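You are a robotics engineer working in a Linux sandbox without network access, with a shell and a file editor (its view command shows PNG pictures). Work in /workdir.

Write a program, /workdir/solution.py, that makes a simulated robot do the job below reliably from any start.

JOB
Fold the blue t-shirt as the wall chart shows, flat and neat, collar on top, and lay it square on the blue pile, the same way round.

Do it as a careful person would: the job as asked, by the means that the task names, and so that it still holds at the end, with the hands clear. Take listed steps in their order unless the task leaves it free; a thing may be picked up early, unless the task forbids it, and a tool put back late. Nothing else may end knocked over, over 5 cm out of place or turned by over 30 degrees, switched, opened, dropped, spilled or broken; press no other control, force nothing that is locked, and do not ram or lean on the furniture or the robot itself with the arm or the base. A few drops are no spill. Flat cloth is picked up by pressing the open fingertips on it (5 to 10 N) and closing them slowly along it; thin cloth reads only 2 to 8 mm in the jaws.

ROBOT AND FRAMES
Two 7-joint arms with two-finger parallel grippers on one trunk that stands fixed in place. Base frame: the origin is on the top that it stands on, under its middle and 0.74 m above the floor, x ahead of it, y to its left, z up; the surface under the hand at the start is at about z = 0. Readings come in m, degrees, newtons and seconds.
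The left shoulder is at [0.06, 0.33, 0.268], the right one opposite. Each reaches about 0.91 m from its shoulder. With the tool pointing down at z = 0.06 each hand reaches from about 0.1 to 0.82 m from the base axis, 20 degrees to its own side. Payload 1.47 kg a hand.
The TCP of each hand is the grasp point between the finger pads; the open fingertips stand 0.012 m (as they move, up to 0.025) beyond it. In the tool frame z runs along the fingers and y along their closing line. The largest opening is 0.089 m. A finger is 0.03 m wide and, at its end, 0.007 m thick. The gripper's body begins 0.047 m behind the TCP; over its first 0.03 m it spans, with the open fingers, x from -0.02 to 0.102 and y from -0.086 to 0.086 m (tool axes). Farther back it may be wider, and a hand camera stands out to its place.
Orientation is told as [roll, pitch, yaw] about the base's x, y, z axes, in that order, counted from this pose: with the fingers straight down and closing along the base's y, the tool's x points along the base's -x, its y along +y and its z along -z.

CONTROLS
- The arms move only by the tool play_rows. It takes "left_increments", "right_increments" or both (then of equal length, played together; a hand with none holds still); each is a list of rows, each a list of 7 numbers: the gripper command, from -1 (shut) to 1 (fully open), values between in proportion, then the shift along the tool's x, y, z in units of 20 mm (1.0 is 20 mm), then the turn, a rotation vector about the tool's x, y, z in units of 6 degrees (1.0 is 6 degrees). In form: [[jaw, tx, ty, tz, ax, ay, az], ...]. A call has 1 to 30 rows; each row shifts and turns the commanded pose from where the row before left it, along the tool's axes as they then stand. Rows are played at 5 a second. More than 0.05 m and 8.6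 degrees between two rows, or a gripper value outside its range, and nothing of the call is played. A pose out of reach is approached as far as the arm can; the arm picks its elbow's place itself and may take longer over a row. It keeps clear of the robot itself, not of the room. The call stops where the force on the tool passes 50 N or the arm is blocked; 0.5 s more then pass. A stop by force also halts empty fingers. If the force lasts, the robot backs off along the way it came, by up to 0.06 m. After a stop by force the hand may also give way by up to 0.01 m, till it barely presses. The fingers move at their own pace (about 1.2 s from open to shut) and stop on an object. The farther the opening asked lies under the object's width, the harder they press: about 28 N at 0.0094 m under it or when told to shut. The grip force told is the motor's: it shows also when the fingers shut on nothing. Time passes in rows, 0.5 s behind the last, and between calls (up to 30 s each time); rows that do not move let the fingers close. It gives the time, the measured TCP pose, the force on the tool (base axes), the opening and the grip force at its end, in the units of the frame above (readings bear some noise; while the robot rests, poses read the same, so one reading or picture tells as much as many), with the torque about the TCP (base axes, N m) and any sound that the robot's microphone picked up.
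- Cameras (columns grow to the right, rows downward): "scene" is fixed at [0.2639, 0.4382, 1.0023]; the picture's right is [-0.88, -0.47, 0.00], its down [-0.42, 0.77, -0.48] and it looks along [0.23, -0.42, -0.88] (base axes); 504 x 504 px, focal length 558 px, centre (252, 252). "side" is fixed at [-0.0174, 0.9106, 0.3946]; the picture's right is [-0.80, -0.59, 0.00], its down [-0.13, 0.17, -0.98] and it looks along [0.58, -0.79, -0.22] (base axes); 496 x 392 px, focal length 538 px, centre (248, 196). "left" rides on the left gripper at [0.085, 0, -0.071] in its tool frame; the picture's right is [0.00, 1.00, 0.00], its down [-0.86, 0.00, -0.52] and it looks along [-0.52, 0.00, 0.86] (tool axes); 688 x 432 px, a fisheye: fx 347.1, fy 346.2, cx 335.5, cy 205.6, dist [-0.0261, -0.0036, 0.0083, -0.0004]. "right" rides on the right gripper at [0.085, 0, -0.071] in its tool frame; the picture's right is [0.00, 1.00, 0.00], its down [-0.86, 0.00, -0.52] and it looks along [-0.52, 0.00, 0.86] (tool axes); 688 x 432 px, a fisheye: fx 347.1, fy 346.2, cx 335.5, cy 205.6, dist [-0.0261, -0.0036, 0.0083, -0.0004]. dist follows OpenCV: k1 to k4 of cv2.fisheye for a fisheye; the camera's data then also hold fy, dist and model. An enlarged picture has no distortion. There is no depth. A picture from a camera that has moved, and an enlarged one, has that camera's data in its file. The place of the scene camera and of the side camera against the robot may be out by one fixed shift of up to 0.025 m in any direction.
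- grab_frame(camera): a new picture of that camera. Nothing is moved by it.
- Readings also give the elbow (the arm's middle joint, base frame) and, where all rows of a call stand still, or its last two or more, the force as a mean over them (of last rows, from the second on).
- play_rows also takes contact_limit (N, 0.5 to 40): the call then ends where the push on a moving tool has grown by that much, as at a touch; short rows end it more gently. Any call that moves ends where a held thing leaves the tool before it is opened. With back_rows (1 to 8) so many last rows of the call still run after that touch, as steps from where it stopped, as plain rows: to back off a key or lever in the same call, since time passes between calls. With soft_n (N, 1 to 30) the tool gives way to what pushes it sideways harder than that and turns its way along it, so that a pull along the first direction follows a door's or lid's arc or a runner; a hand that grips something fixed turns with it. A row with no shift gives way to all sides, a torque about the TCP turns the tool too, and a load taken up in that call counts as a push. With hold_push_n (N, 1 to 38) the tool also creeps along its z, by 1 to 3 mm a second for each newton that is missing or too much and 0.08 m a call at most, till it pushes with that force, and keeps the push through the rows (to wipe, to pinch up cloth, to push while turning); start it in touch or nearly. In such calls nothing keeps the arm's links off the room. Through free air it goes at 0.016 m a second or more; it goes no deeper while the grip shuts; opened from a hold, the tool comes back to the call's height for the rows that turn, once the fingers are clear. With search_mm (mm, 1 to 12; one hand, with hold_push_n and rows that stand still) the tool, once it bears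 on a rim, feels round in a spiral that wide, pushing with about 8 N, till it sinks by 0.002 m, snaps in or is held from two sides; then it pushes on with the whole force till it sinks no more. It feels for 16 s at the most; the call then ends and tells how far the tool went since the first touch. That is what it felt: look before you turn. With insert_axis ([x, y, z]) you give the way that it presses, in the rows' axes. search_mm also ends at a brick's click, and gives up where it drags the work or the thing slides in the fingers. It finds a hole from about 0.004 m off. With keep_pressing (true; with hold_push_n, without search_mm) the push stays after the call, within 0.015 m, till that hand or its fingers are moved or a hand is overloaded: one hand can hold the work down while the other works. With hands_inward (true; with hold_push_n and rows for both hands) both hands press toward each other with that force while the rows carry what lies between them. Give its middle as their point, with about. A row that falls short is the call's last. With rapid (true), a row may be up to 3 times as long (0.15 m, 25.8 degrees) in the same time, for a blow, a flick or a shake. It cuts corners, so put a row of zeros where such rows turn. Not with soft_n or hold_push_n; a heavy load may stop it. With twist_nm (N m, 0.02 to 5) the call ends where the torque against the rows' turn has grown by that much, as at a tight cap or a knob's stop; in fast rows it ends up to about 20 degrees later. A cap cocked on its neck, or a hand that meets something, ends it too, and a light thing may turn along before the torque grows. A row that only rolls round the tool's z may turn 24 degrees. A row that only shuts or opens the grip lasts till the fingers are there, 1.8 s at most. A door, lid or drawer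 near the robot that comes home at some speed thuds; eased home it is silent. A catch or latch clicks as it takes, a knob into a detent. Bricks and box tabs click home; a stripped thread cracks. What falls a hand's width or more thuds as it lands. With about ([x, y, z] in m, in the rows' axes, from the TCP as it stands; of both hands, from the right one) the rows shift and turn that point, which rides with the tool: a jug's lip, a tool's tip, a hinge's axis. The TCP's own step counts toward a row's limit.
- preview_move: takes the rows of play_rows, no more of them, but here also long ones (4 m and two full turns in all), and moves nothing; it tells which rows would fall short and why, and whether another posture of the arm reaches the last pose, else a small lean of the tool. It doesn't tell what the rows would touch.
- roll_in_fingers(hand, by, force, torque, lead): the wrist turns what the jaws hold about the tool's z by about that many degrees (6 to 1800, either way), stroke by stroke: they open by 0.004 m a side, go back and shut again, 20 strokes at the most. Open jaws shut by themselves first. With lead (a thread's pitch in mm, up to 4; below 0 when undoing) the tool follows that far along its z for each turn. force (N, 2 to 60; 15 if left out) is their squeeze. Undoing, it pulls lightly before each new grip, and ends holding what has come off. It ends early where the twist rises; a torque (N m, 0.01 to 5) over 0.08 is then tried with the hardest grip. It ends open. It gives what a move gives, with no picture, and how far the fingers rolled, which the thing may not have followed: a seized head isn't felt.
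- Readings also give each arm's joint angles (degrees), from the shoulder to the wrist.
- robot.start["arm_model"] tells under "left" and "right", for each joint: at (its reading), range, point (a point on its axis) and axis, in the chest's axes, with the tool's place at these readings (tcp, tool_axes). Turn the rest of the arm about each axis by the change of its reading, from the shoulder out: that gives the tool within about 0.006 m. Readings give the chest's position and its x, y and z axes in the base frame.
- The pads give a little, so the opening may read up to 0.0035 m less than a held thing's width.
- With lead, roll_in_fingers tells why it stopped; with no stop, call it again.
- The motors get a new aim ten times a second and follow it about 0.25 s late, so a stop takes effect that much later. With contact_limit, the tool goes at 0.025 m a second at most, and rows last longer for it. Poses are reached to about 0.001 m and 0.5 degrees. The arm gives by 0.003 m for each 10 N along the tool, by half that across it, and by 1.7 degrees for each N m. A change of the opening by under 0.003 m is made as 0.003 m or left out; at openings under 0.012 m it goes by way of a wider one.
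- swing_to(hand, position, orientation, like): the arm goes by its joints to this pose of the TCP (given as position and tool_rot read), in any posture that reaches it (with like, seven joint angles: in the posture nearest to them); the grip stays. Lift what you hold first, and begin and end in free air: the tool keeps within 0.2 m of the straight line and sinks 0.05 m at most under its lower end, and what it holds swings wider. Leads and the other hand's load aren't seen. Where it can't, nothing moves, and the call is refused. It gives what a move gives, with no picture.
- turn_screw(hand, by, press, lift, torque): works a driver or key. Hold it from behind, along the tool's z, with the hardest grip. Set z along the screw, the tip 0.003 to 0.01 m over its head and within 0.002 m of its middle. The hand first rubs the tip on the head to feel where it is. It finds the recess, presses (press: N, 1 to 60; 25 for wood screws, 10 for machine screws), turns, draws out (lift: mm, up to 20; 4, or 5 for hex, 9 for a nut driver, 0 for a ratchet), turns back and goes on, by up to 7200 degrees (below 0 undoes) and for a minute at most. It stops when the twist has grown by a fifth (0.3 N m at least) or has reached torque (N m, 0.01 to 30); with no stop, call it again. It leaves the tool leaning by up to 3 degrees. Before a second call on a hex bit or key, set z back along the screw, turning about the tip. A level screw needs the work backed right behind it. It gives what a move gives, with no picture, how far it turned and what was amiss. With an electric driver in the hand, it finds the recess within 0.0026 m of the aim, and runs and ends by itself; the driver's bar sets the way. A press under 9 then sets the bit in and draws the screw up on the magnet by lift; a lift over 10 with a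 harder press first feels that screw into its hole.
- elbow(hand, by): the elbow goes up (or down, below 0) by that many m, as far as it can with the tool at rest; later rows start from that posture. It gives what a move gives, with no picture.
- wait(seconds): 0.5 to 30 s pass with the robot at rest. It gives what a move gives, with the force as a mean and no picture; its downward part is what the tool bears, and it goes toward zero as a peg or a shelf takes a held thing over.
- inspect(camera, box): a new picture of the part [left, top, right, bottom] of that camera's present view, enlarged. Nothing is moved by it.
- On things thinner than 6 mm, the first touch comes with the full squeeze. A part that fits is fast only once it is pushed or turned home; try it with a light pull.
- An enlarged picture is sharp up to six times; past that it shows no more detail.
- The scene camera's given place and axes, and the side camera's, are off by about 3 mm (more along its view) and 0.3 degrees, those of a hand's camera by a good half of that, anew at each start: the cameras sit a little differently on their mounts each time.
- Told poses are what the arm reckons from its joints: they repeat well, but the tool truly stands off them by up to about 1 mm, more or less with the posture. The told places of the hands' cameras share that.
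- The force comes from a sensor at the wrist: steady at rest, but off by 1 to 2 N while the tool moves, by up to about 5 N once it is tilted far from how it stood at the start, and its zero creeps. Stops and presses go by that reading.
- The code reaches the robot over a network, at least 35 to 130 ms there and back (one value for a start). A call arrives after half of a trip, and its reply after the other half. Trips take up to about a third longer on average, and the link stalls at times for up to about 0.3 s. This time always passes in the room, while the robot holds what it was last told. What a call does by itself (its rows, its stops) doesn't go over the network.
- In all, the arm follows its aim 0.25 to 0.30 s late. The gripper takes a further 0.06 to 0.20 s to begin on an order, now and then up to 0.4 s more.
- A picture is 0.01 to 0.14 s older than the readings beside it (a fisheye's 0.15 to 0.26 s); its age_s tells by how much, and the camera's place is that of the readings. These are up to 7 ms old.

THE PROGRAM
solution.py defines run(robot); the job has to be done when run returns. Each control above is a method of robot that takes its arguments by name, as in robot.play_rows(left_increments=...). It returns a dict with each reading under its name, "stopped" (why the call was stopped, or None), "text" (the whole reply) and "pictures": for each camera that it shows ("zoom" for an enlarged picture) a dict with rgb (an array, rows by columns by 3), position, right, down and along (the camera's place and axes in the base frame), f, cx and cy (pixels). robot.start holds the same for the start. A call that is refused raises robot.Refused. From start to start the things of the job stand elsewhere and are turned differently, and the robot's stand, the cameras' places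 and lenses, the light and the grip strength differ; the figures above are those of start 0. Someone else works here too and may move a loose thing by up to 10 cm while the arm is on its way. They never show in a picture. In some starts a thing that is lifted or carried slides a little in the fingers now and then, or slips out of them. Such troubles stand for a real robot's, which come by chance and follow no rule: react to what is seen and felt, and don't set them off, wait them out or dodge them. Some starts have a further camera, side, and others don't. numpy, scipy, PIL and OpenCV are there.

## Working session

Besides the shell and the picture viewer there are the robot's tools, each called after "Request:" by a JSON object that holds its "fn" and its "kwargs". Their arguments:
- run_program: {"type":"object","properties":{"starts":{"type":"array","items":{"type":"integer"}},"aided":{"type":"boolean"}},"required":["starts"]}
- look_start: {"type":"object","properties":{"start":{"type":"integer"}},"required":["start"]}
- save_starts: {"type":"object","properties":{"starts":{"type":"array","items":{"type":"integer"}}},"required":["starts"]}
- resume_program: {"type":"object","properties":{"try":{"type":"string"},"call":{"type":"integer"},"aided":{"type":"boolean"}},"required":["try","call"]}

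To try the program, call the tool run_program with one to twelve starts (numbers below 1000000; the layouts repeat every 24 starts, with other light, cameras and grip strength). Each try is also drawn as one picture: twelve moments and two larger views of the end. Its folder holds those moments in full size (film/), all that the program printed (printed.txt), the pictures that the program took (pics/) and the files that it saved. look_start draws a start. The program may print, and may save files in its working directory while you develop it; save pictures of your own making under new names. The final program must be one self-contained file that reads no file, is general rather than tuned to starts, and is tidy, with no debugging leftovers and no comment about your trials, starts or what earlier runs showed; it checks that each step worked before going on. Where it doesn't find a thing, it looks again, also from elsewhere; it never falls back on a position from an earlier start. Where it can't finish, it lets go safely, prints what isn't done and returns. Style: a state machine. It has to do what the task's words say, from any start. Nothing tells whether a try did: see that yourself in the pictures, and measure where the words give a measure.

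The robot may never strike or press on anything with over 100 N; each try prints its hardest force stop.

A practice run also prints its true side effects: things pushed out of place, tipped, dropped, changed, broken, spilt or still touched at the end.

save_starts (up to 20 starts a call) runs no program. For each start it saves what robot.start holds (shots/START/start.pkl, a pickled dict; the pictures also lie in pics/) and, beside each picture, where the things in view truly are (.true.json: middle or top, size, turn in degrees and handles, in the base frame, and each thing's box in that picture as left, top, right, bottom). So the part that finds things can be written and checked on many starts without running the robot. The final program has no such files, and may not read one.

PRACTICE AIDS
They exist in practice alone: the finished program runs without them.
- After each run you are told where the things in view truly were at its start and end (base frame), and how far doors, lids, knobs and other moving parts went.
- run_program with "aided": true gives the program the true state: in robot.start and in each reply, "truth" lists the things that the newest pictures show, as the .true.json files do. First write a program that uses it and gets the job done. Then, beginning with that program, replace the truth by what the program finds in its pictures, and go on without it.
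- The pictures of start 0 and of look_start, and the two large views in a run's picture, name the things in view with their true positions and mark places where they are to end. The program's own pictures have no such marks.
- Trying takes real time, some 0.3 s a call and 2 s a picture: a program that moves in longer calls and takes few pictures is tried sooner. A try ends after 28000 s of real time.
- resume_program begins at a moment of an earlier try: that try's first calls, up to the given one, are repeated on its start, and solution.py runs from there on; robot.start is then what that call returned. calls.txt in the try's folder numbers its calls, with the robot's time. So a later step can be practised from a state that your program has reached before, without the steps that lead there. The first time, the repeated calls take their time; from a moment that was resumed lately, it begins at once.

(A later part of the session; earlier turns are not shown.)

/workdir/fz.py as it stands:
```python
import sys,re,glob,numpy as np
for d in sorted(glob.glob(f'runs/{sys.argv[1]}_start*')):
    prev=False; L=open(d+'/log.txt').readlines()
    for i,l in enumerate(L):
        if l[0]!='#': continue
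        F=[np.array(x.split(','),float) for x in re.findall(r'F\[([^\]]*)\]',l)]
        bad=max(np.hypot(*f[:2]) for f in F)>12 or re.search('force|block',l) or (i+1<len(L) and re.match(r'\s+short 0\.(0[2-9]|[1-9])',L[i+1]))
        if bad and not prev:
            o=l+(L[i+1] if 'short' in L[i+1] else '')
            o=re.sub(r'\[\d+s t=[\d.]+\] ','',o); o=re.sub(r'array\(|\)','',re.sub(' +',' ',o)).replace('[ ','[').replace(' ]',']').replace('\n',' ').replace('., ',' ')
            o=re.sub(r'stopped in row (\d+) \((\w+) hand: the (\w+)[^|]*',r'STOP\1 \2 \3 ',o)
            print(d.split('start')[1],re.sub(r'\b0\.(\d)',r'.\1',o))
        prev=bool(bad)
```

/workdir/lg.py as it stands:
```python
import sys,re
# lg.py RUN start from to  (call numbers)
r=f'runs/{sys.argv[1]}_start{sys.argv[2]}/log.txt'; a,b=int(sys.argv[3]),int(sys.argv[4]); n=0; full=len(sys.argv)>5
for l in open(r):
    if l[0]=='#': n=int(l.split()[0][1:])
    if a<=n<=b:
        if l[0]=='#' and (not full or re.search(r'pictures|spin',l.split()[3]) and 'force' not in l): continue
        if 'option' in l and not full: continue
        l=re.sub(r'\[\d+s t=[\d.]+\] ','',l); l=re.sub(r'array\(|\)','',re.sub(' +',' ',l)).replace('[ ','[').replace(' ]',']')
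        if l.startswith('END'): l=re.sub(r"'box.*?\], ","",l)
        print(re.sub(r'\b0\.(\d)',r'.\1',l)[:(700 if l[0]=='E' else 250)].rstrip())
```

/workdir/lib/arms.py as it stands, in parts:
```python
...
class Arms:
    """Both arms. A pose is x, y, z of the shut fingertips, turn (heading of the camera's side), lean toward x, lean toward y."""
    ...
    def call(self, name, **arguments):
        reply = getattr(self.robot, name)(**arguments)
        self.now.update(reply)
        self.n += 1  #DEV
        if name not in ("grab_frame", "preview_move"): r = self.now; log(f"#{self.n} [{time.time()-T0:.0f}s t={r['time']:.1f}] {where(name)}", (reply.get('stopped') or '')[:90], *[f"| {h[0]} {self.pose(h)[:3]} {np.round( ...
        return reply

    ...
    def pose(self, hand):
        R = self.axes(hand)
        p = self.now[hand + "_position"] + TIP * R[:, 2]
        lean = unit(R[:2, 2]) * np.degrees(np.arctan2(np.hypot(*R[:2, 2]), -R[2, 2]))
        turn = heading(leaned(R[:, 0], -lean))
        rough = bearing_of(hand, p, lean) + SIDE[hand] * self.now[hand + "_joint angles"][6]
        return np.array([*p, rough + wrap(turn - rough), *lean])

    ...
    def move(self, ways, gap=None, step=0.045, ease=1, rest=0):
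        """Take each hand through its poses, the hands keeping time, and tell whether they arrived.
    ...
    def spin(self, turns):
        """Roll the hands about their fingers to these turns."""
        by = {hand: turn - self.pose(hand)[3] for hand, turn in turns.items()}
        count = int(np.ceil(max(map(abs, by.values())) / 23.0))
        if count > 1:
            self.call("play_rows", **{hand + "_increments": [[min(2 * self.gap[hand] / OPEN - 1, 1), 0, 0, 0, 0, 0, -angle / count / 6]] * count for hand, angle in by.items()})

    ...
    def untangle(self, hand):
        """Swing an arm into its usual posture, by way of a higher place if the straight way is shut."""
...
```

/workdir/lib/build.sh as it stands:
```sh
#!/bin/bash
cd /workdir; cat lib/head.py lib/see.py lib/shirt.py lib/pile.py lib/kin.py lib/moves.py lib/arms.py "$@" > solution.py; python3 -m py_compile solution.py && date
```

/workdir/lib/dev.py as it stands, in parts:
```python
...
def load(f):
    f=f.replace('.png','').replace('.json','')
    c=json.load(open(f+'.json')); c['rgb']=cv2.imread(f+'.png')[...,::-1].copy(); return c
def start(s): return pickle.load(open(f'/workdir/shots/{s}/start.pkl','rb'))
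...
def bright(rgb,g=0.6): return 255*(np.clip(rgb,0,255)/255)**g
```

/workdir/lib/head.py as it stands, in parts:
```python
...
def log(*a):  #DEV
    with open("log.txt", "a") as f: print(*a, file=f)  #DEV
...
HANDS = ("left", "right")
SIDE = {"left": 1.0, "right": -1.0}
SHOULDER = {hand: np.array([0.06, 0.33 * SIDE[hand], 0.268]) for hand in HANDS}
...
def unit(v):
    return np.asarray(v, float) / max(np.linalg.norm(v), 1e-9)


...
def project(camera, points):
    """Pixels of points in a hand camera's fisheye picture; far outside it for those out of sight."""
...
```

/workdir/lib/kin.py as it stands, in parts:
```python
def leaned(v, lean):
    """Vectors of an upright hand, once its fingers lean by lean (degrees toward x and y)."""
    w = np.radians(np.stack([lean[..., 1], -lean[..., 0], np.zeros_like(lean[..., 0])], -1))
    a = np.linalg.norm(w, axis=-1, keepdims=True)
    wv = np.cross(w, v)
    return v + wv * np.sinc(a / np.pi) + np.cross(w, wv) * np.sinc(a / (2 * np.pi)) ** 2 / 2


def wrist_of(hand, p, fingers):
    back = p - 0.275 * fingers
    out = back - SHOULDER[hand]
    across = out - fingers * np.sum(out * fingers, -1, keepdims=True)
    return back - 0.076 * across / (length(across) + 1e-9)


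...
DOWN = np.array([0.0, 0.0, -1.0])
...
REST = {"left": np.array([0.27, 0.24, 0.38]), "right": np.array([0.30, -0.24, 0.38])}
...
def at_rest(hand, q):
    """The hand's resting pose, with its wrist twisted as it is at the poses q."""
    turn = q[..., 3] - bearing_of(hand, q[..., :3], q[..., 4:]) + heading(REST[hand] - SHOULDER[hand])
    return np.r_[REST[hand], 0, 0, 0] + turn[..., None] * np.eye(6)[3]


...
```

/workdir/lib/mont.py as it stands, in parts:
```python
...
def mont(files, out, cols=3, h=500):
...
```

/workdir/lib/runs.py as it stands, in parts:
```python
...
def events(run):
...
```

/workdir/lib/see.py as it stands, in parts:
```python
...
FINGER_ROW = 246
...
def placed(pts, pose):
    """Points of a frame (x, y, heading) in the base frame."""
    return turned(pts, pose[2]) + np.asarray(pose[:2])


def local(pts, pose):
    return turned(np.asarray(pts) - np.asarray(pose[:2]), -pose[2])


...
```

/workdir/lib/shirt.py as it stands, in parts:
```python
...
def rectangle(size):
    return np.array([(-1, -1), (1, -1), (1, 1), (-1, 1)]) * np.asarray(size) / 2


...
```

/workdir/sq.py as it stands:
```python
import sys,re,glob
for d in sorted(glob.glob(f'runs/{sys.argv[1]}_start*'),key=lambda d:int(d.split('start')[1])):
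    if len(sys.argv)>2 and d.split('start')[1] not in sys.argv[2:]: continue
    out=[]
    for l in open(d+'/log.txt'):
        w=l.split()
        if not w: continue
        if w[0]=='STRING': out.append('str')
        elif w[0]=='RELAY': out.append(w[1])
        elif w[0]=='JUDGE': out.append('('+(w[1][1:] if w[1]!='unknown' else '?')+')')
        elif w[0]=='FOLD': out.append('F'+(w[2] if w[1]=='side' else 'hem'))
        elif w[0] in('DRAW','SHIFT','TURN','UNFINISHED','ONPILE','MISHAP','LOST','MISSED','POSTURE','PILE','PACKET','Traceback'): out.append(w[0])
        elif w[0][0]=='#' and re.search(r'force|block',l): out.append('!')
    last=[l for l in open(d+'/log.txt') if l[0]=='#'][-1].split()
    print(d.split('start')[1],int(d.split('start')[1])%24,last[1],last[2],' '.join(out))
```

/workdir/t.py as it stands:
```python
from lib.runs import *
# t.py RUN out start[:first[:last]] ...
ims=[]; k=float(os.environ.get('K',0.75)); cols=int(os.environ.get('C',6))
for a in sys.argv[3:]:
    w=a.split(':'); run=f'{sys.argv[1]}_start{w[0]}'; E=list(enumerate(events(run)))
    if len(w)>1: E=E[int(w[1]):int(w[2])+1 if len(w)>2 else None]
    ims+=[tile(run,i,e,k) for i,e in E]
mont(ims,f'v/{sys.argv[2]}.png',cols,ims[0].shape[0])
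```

View /workdir/v/a.png

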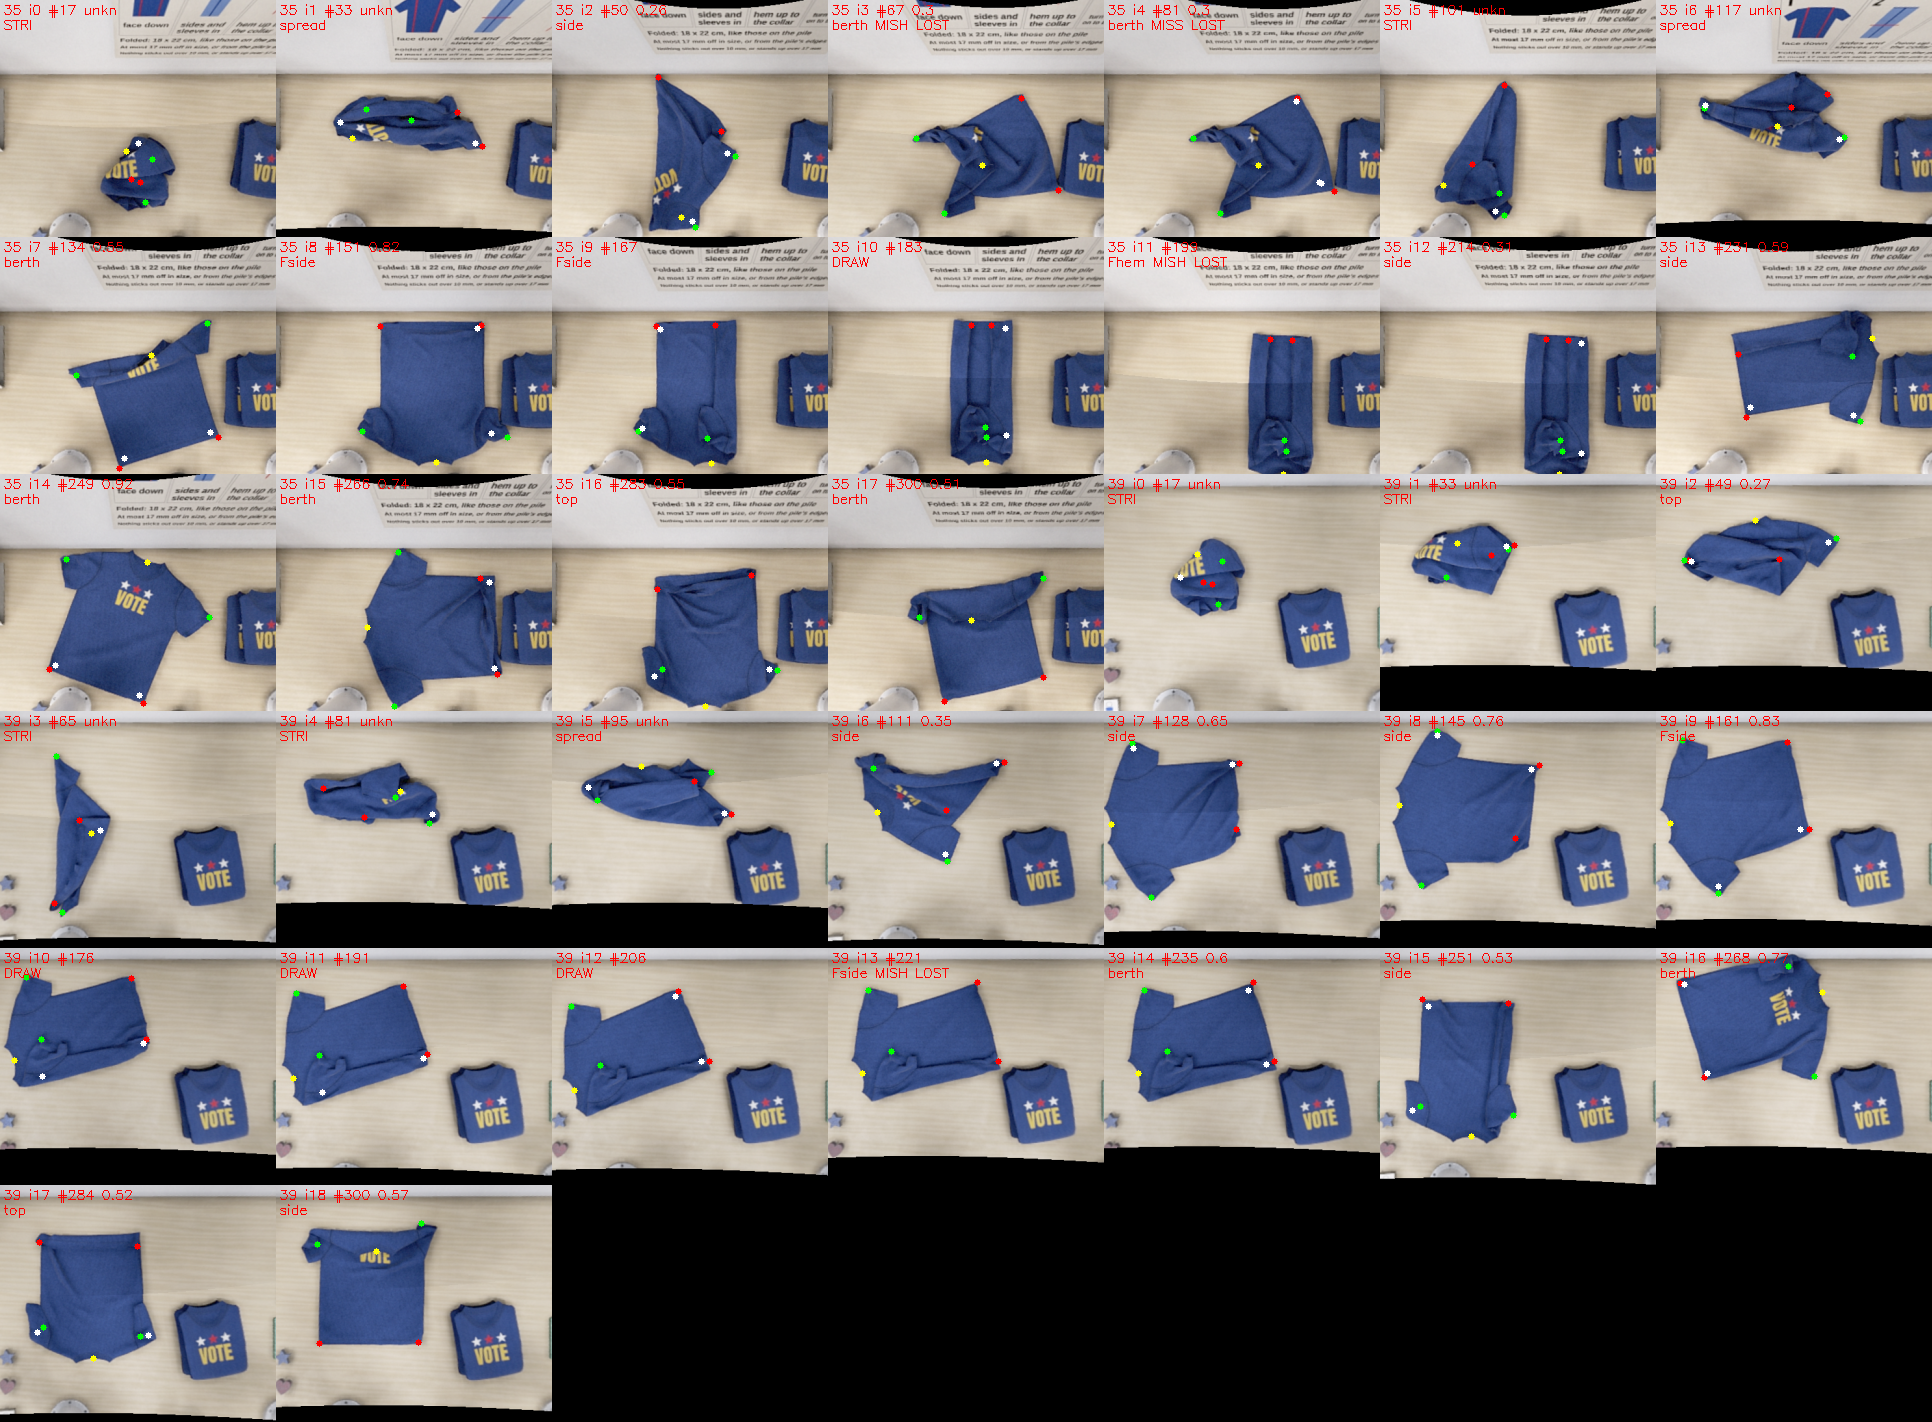

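View /workdir/v/b.png

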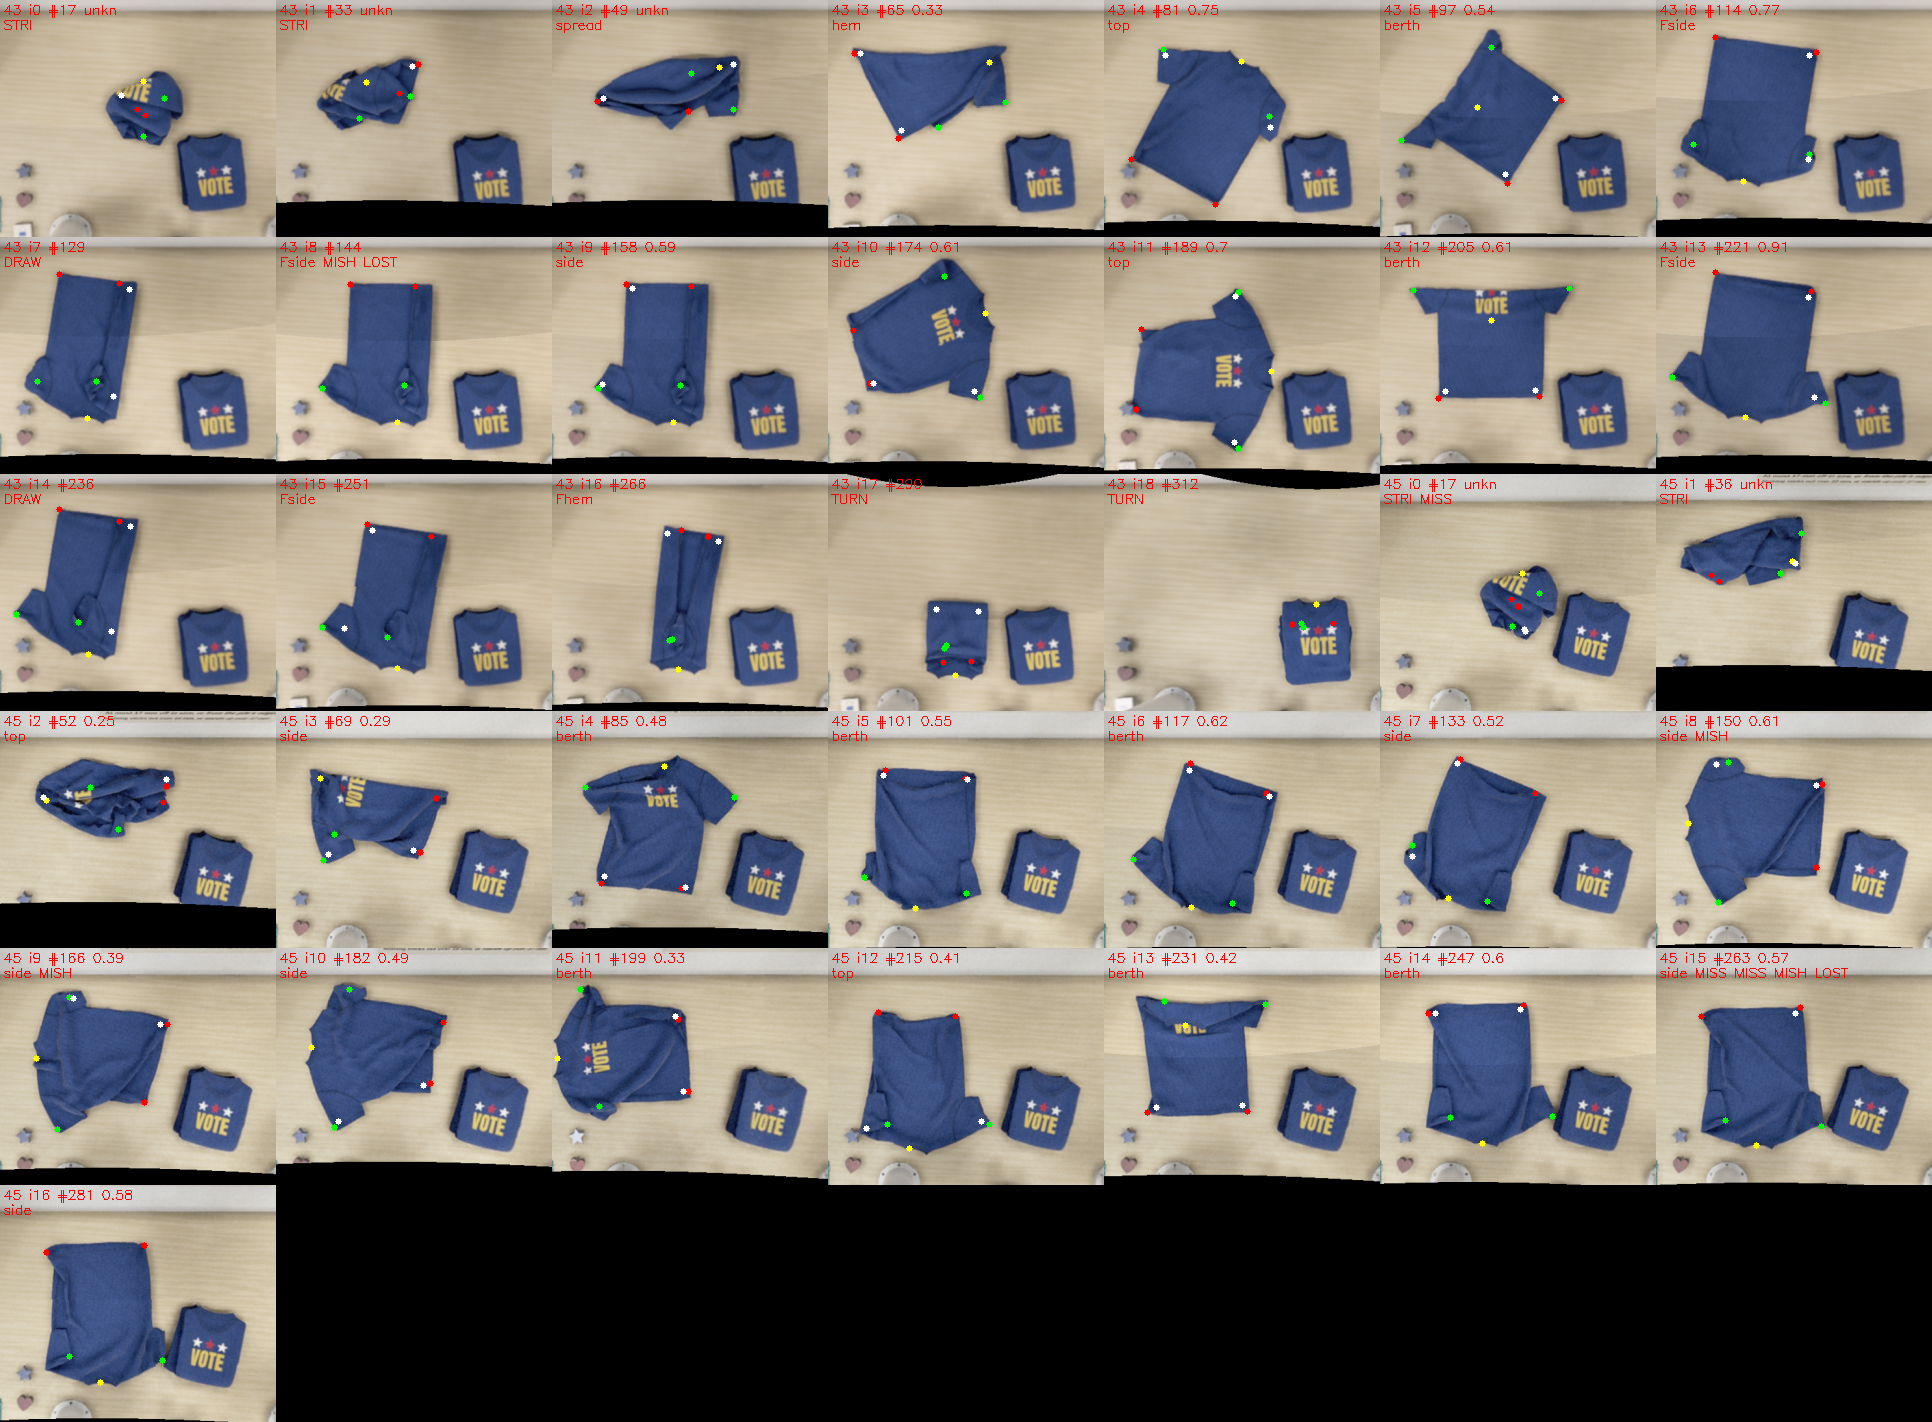

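```bash
cd /workdir
python3 - <<'E'
import pickle
s=pickle.load(open('/workdir/shots/18/start.pkl','rb'))
for h in ('left','right'):
    m=s['arm_model'][h]; print(h,{k:v for k,v in m.items() if k!='joints'})
    for j in m['joints']: print('  ',j)
E
cat > lib/e17.py <<'E'


def swivel(arms, hand):
    q = arms.pose(hand); w = wrist_of(hand, q[:3], leaned(DOWN, q[4:])) - SHOULDER[hand]; line = unit(w)
    e = np.array(arms.now[hand + "_elbow"]) - SHOULDER[hand]; e -= line * (e @ line)
    up = unit(-DOWN - line * line[2])
    return round(np.degrees(np.arctan2(e @ np.cross(up, line), e @ up)))

def run(robot):
    A = Arms(robot)
    mode = int(abs(robot.start["left_position"][0]) * 1e4) % 1
    def tell(tag, h):
        log("J", tag, h[0], np.round(A.pose(h)[:4], 2), np.round(A.now[h + "_joint angles"]).astype(int).tolist(), "sw", swivel(A, h), "t", round(A.now["time"], 1))
    A.spin({hand: A.pose(hand)[3] - SIDE[hand] * A.now[hand + "_joint angles"][6] for hand in HANDS})
    A.move({hand: [*REST[hand], 0, 0, 0] for hand in HANDS})
    rng = np.random.default_rng(1)
    T = [(0.58, 0.45, 100), (0.456, 0.082, 91), (0.34, -0.3, 5), (0.6, 0.0, -100), (0.25, -0.1, 80), (0.5, 0.3, -120), (0.2, 0.1, -60), (0.55, -0.1, 0)]
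    for mode in (0, 1):
        log("MODE", mode)
        for h in HANDS:
            for x, y, turn in T:
                if mode == 1: A.untangle(h)
                tell("rest", h)
                q = np.array([x, y * SIDE[h], 0.09, turn * SIDE[h], 0, 0])
                A.spin({h: at_rest(h, q)[3]}); tell(" spun", h)
                A.move({h: q}); tell("  there", h)
                if mode == 1:
                    r = A.call("elbow", hand=h, by=0.3); tell("  elbow", h)
                A.move({h: [0.3, 0.2 * SIDE[h], 0.42, turn * SIDE[h] - 20 * SIDE[h], 0, 0]}); tell("  high", h)
                A.move({h: [0.55, 0.15 * SIDE[h], 0.09, turn * SIDE[h], 0, 0]}); tell("  laid", h)
                A.move({h: at_rest(h, A.pose(h))}); A.spin({h: 0.0})
            A.untangle(h)
E
lib/build.sh lib/e17.py
```

```text
left {'at': [77.32, -34.0, -62.75, 123.75, -30.9, 75.67, -152.44], 'range': [[-175.0, 175.0], [-116.0, 118.0], [-175.0, 175.0], [-3.0, 181.0], [-175.0, 175.0], [-95.0, 178.0], [-175.0, 175.0]], 'point': [[0.06, 0.33, 0.0], [0.06, 0.33, 0.0], [0.024, 0.4898, 0.2429], [0.0739, 0.4806, 0.2564], [0.4011, 0.3546, 0.236], [0.4011, 0.3546, 0.236], [0.4684, 0.3194, 0.139]], 'axis': [[0.0, 0.0, -1.0], [0.9756, 0.2195, 0.0], [0.1227, -0.5455, -0.8291], [0.2849, 0.8196, -0.4971], [-0.8586, 0.4487, 0.2478], [0.4633, 0.8862, 0.0005], [-0.0001, -0.0006, 1.0]], 'slides': [False, False, False, False, False, False, False], 'tcp': [0.4684, 0.3195, -0.0108], 'tool_axes': [[-1.0, 0.0007, -0.0001], [0.0007, 1.0, 0.0006], [0.0001, 0.0006, -1.0]]}
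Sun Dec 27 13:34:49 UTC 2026Traceback (most recent call last):
  File "<stdin>", line 5, in <module>
KeyError: 'joints'
```

Request:
{"fn": "run_program", "kwargs": {"starts": [42], "aided": true}}

```text
start 42: the program ran to its end; ended at 554 s after 219 calls; force stops 0; side effects: none; picture: runs/017_start42/film.png
truly, at the start (base frame, m): blue t-shirt middle [0.477, 0.055, 0.022], its own corners (two of the hem, then the upper outer ends) [[0.468, 0.085, 0.001], [0.452, 0.06, 0.002], [0.509, 0.007, 0.001], [0.388, 0.062, 0.006]], the middle of its top edge [0.555, 0.075, 0.012], 25% lying open; star paperweight middle [0.255, 0.421, 0.008], turned -82.0 degrees; folded blue t-shirt middle [0.273, -0.269, 0.031], turned -84.0 degrees; folded blue t-shirt middle [0.285, -0.26, 0.01], turned -87.0 degrees; heart paperweight middle [0.163, 0.421, 0.008], turned -100.0 degrees
truly, at the end (base frame, m): blue t-shirt middle [0.477, 0.055, 0.022], its own corners (two of the hem, then the upper outer ends) [[0.468, 0.085, 0.001], [0.452, 0.06, 0.002], [0.509, 0.007, 0.001], [0.388, 0.062, 0.006]], the middle of its top edge [0.555, 0.075, 0.012], 25% lying open; folded blue t-shirt middle [0.273, -0.269, 0.031], turned -84.0 degrees; folded blue t-shirt middle [0.285, -0.26, 0.01], turned -87.0 degrees; large hour marker middle [0.308, -0.422, 0.012], turned -90.0 degrees; small hour marker middle [0.263, -0.422, 0.012], turned -90.0 degrees; small hour marker middle [0.353, -0.422, 0.012], turned -90.0 degrees; star paperweight middle [0.255, 0.421, 0.008], turned -82.0 degrees; heart paperweight middle [0.163, 0.421, 0.008], turned -100.0 degrees
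truly, parts that move: teal mailer right lid wing turns from 90 (shut) to 0 (open) degrees: 0 at the start, 0 to 0 on the way, 0 at the end; teal mailer tuck flap turns from 90 (shut) to 0 (open) degrees: -0 at the start, -0 to -0 on the way, -0 at the end; teal mailer lid turns from 90 (shut) to 0 (open) degrees: -0 at the start, -0 to -0 on the way, -0 at the end; teal mailer right back ear turns from 90 (shut) to 0 (open) degrees: 0 at the start, 0 to 0 on the way, 0 at the end; teal mailer right inner wall turns from 90 (shut) to 0 (open) degrees: 0 at the start, 0 to 0 on the way, 0 at the end
```

```bash
cd /workdir; grep -v '^#' runs/017_start42/log.txt | grep -v spun | sed 's/  */ /g; s/ t [0-9.]*$//; s/0\./\./g; s/, / /g' | awk '/^J rest/{printf "\n"} {printf "%s | ", $0}' | sed 's/J //g' | sed -E 's/(rest|high|laid|elbow) [lr] \[[^]]*\]/\1/g' | cut -c1-330
```

```text
MODE 0 | 
rest [7 -46 8 124 6 101 14] sw -13 | there l [ .58 .45 .09 99.9 ] [-30 21 19 111 -8 50 93] sw 8 | high [-17 -41 24 111 16 106 86] sw -34 | laid [-21 24 45 113 -21 51 135] sw 19 | 
rest [13 -45 5 124 4 101 17] sw -8 | there l [ .46 .08 .09 91.1 ] [-30 19 64 126 -23 48 140] sw 19 | high [-19 -42 25 111 17 106 76] sw -36 | laid [-24 25 48 113 -24 52 128] sw 21 | 
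rest [8 -46 7 124 6 101 14] sw -11 |  short .2143 [array([ -1. 2. 68. 108. -2. 65. 94.])] | there l [ .31 -.11 .19 19.6 ] [-1 20 68 108 -20 65 94] sw 21 | high [-3 -37 18 111 10 104 -1] sw -22 | laid [-5 20 27 114 -12 49 34] sw 10 | 
rest [-5 -48 14 125 10 102 9] sw -23 | there l [ .6 . .09 -99.6 ] [30 38 2 82 -2 60 -67] sw 2 | high [27 -34 0 112 0 102 -93] sw 0 | laid [22 18 -2 114 0 49 -80] sw -1 | 
rest [-10 -49 16 124 12 103 4] sw -27 | there l [ .25 -.1 .09 8. ] [-39 -49 94 122 55 67 108] sw -52 | high [-18 -40 25 110 16 106 66] sw -34 | laid [-21 24 45 114 -21 51 115] sw 19 | 
rest [6 -46 9 124 6 101 13] sw -14 | there l [ .5 .3 .09 -12. ] [51 6 -48 132 6 44 -121] sw -5 | high [58 -37 -16 111 -10 104 -98] sw 21 | laid [51 21 -34 113 15 50 -110] sw -13 | 
rest [11 -46 6 125 5 101 16] sw -10 | there l [ .2 .1 .09 -59.9 ] [39 -33 22 165 16 47 -13] sw -11 | high [34 -35 -4 112 -2 102 -49] sw 4 | laid [28 18 -8 114 3 49 -42] sw -3 | 
rest [10 -46 7 125 5 101 16] sw -11 | there l [ .55 -.1 .09 -.4 ] [26 44 23 75 -18 64 50] sw 18 | high [9 -35 11 111 6 103 0] sw -13 | laid [5 18 16 114 -6 49 25] sw 6 | 
rest [18 -40 2 122 1 98 19] sw 2 | there r [ .58 -.45 .09 -99.8 ] [-18 20 5 111 -2 50 88] sw -2 | high [-3 -37 18 112 11 104 94] sw 23 | laid [-6 20 28 113 -12 50 129] sw -11 | 
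rest [22 -41 -1 123 0 98 21] sw -2 | there r [ .46 -.08 .09 -9.6 ] [-8 11 41 127 -10 46 130] sw -8 | high [-5 -37 18 111 11 105 84] sw 23 | laid [-7 20 30 114 -13 49 120] sw -11 | 
rest [18 -40 1 122 1 98 19] sw 1 |  short .1328 [array([ 28. 31. 43. 93. -22. 66. 91.])] | there r [ .33 .18 .15 -14.6 ] [28 31 43 93 -22 66 91] sw -23 | high [8 -36 11 112 7 103 4] sw 14 | laid [4 18 17 114 -7 49 30] sw -6 | 
rest [4 -41 9 122 6 98 17] sw 12 | there r [ .6 . .09 10.1 ] [34 38 -3 82 3 60 -70] sw 2 | high [36 -34 -4 111 -3 103 -88] sw -5 | laid [30 18 -10 114 4 49 -83] sw 3 | 
rest [1 -42 11 122 7 99 11] sw 15 | there r [ .25 .1 .09 -79.5 ] [-39 -50 94 122 56 68 107] sw 53 | high [-18 -41 24 111 17 107 66] sw 35 | laid [-22 24 46 113 -22 52 116] sw -19 | 
rest [1 -42 11 122 7 99 11] sw 14 | there r [ .5 -.3 .09 12.1 ] [38 5 -35 132 4 44 -119] sw 3 | high [47 -36 -10 112 -6 103 -103] sw -12 | laid [39 19 -20 114 8 49 -106] sw 7 | 
rest [5 -41 8 122 6 99 12] sw 11 | there r [ .2 -.1 .09 6.5 ] [35 -34 27 165 19 48 -16] sw 14 | high [30 -34 -1 112 0 103 -51] sw -2 | laid [24 18 -4 114 1 49 -41] sw 2 | 
rest [7 -41 7 122 5 98 14] sw 10 | there r [ .55 .1 .09 -. ] [26 45 24 74 -18 64 51] sw -19 | high [8 -35 11 111 7 103 -1] sw 13 | laid [5 18 16 114 -7 48 25] sw -6 | MODE 1 | 
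rest [72 -52 -22 123 -18 106 -128] sw 41 | there l [ .58 .45 .09 99.5 ] [-27 21 16 111 -7 50 92] sw 6 | elbow [-27 20 16 111 -7 50 92] sw 6 | high [-12 -39 22 110 14 106 89] sw -29 | laid [-16 22 39 113 -18 50 133] sw 15 | 
rest [77 -54 -24 123 -20 107 -124] sw 46 | there l [ .46 .08 .09 91. ] [-26 17 60 126 -20 47 138] sw 16 | elbow [-15 13 48 126 -13 46 133] sw 10 | high [-9 -38 20 111 13 105 81] sw -27 | laid [-12 21 35 114 -15 50 122] sw 13 | 
rest [77 -54 -24 123 -20 108 -124] sw 46 |  short .215 [array([ 8. 15. 58. 108. -14. 64. 9.])] | there l [ .31 -.11 .19 19.5 ] [8 15 58 108 -14 64 90] sw 15 | elbow [34 10 28 108 -5 63 83] sw 5 | high [27 -34 0 112 1 103 13] sw 0 | laid [23 18 -3 113 1 49 24] sw -1 | 
rest [72 -53 -22 123 -18 106 -128] sw 41 | there l [ .6 . .09 -10. ] [41 38 -13 82 9 60 -73] sw -9 | elbow [41 38 -13 82 9 60 -73] sw -9 | high [45 -35 -10 112 -6 103 -84] sw 12 | laid [37 19 -18 114 7 49 -85] sw -7 | 
rest [71 -52 -22 123 -18 106 -128] sw 40 | there l [ .25 -.1 .09 79.7 ] [-39 -49 94 122 55 67 108] sw -52 | elbow [-58 -16 123 126 18 47 133] sw -14 | high [-76 51 147 108 -28 115 129] sw 61 | laid [-44 53 80 110 -57 71 136] sw 55 | 
rest [72 -52 -22 123 -18 106 -128] sw 41 | there l [ .5 .3 .09 -12.1 ] [62 8 -58 132 10 45 -123] sw -8 | elbow [62 8 -58 132 10 44 -123] sw -7 | high [65 -38 -20 111 -13 105 -94] sw 26 | laid [57 22 -40 114 19 50 -113] sw -16 | 
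rest [78 -54 -25 123 -20 108 -124] sw 47 | there l [ .2 .1 .09 -6.3 ] [44 -32 17 165 12 47 -10] sw -9 | elbow [44 -32 17 166 12 46 -10] sw -9 | high [40 -34 -7 111 -4 103 -46] sw 8 | laid [33 19 -14 113 5 49 -43] sw -5 | 
rest [72 -52 -23 123 -18 106 -128] sw 41 | there l [ .55 -.1 .09 .1 ] [23 46 27 74 -21 66 52] sw 22 | elbow [29 44 18 75 -14 64 49] sw 14 | high [17 -35 7 112 4 102 3] sw -8 | laid [12 18 9 114 -4 49 23] sw 3 | 
rest [-61 -62 33 118 33 116 151] sw 72 | there r [ .58 -.45 .09 -10. ] [-38 22 27 111 -13 50 96] sw -11 | elbow [-38 22 27 111 -13 50 96] sw -11 | high [-25 -43 28 110 19 108 82] sw 41 | laid [-29 29 55 112 -28 54 140] sw -26 | 
rest [-62 -63 33 118 33 116 151] sw 73 | there r [ .46 -.08 .09 -91.3 ] [-77 -31 104 124 38 55 96] sw 32 | elbow [-116 -10 147 127 8 45 117] sw 6 | high [-116 38 160 111 -12 105 116] sw -25 | laid [-122 -23 139 113 19 51 98] sw 17 | 
rest [-61 -63 33 118 33 116 151] sw 72 |  short .1082 [array([ 24. 4. 53. 87. -33. 7. 96.])] | there r [ .33 .21 .14 -13.2 ] [24 40 53 87 -33 70 96] sw -35 | elbow [24 40 53 87 -33 70 96] sw -35 | high [-6 -38 19 111 12 104 -3] sw 24 | laid [-8 20 30 113 -14 50 35] sw -12 | 
rest [-66 -65 33 118 34 119 148] sw 77 | there r [ .6 -. .09 99.7 ] [27 38 6 82 -4 60 -66] sw -4 | elbow [27 38 6 82 -4 60 -66] sw -4 | high [23 -34 3 111 2 102 -94] sw 4 | laid [18 18 2 114 0 49 -79] sw -1 | 
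rest [-61 -63 33 118 33 116 151] sw 72 | there r [ .25 .1 .09 -8.5 ] [-40 -50 95 122 56 67 108] sw 53 | elbow [-87 -10 153 126 6 45 142] sw 5 | high [-95 44 152 110 -20 108 116] sw -43 | laid [-31 30 57 113 -32 55 122] sw -27 | 
rest [-61 -63 33 118 33 116 151] sw 72 | there r [ .5 -.3 .09 119.9 ] [35 5 -31 132 3 44 -119] sw 3 | elbow [35 5 -31 132 3 44 -119] sw 3 | high [42 -35 -8 112 -5 103 -105] sw -9 | laid [35 19 -16 114 6 49 -104] sw 5 | 
rest [-61 -62 33 118 32 116 152] sw 72 | there r [ .2 -.1 .09 59.8 ] [28 -36 34 164 25 50 -20] sw 18 | elbow [49 -31 11 165 8 46 -7] sw 6 | high [46 -35 -10 111 -6 103 -44] sw -12 | laid [39 19 -20 114 8 49 -46] sw 7 | 
rest [-61 -63 33 118 33 116 151] sw 72 | there r [ .55 .1 .09 -.2 ] [18 48 36 73 -28 67 56] sw -29 | elbow [31 43 14 74 -11 64 47] sw -11 | high [21 -34 4 111 3 103 5] sw 5 | laid [15 18 5 114 -2 49 22] sw -2 | 
```

```bash
cd /workdir
cat > z.py <<'E'
from lib.runs import *
# z.py RUN out s:i ...  close-ups at native resolution
ims=[]; S=float(os.environ.get('S',0.3)); Z=float(os.environ.get('Z',0.005)); N=int(os.environ.get('N',480))
for a in sys.argv[3:]:
    w=a.split(':'); run=f'{sys.argv[1]}_start{w[0]}'; E=events(run); e=E[int(w[1])]; T=e['T']
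    onp=e['lines'][0][0]=='E'
    c=e['pile'][:2] if onp else (T[0][:,:2].mean(0)+T[1][:2]*0.4)/1.4; th=e['pile'][2] if onp else 0; z=0.055 if onp else Z
    g=np.moveaxis(np.mgrid[S:-S:N*1j,S:-S:N*1j],0,-1); P=np.dstack([placed(g,[*c,th]),np.full((N,N),z)])
    im=np.zeros((N,N,3),np.float32); best=np.zeros((N,N))
    for f in e['pair']:
        cam=load(f); uv=project(cam,P).astype(np.float32); room=np.minimum(uv[...,1]-2,FINGER_ROW-uv[...,1])
        t=cv2.remap(cam['rgb'],uv[...,0],uv[...,1],cv2.INTER_CUBIC); im[room>best]=t[room>best]; best=np.maximum(best,room)
    o=np.ascontiguousarray(np.clip(bright(im,0.55)*1.25,0,255).astype(np.uint8)[...,::-1])
    px=lambda p:tuple(np.rint((S-local(p[:2],[*c,th]))/(2*S)*N).astype(int)[::-1].tolist())
    if T:
        for p,col in zip([*T[0],T[1]],[(0,0,255)]*2+[(0,255,0)]*2+[(0,255,255)]): cv2.circle(o,px(p),2,col,-1)
    if onp: cv2.polylines(o,[np.array([px(p) for p in placed(rectangle([.229,.189]),e['pile'])])],True,(255,255,255),1)
    cv2.putText(o,f'{a} top {T[3] if T else ""}',(3,14),0,0.5,(0,0,255),1); ims.append(o)
mont(ims,f'v/{sys.argv[2]}.png',int(os.environ.get('C',4)),N)
E
python3 z.py 016 a 45:4 45:5 45:7 45:8 45:10 45:13 45:14 45:16; S=0.17 python3 z.py 016 b 29:9 29:10 43:17 43:18 34:14 34:15 34:16 34:17 24:16 33:8
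```

```text
(no output)
```

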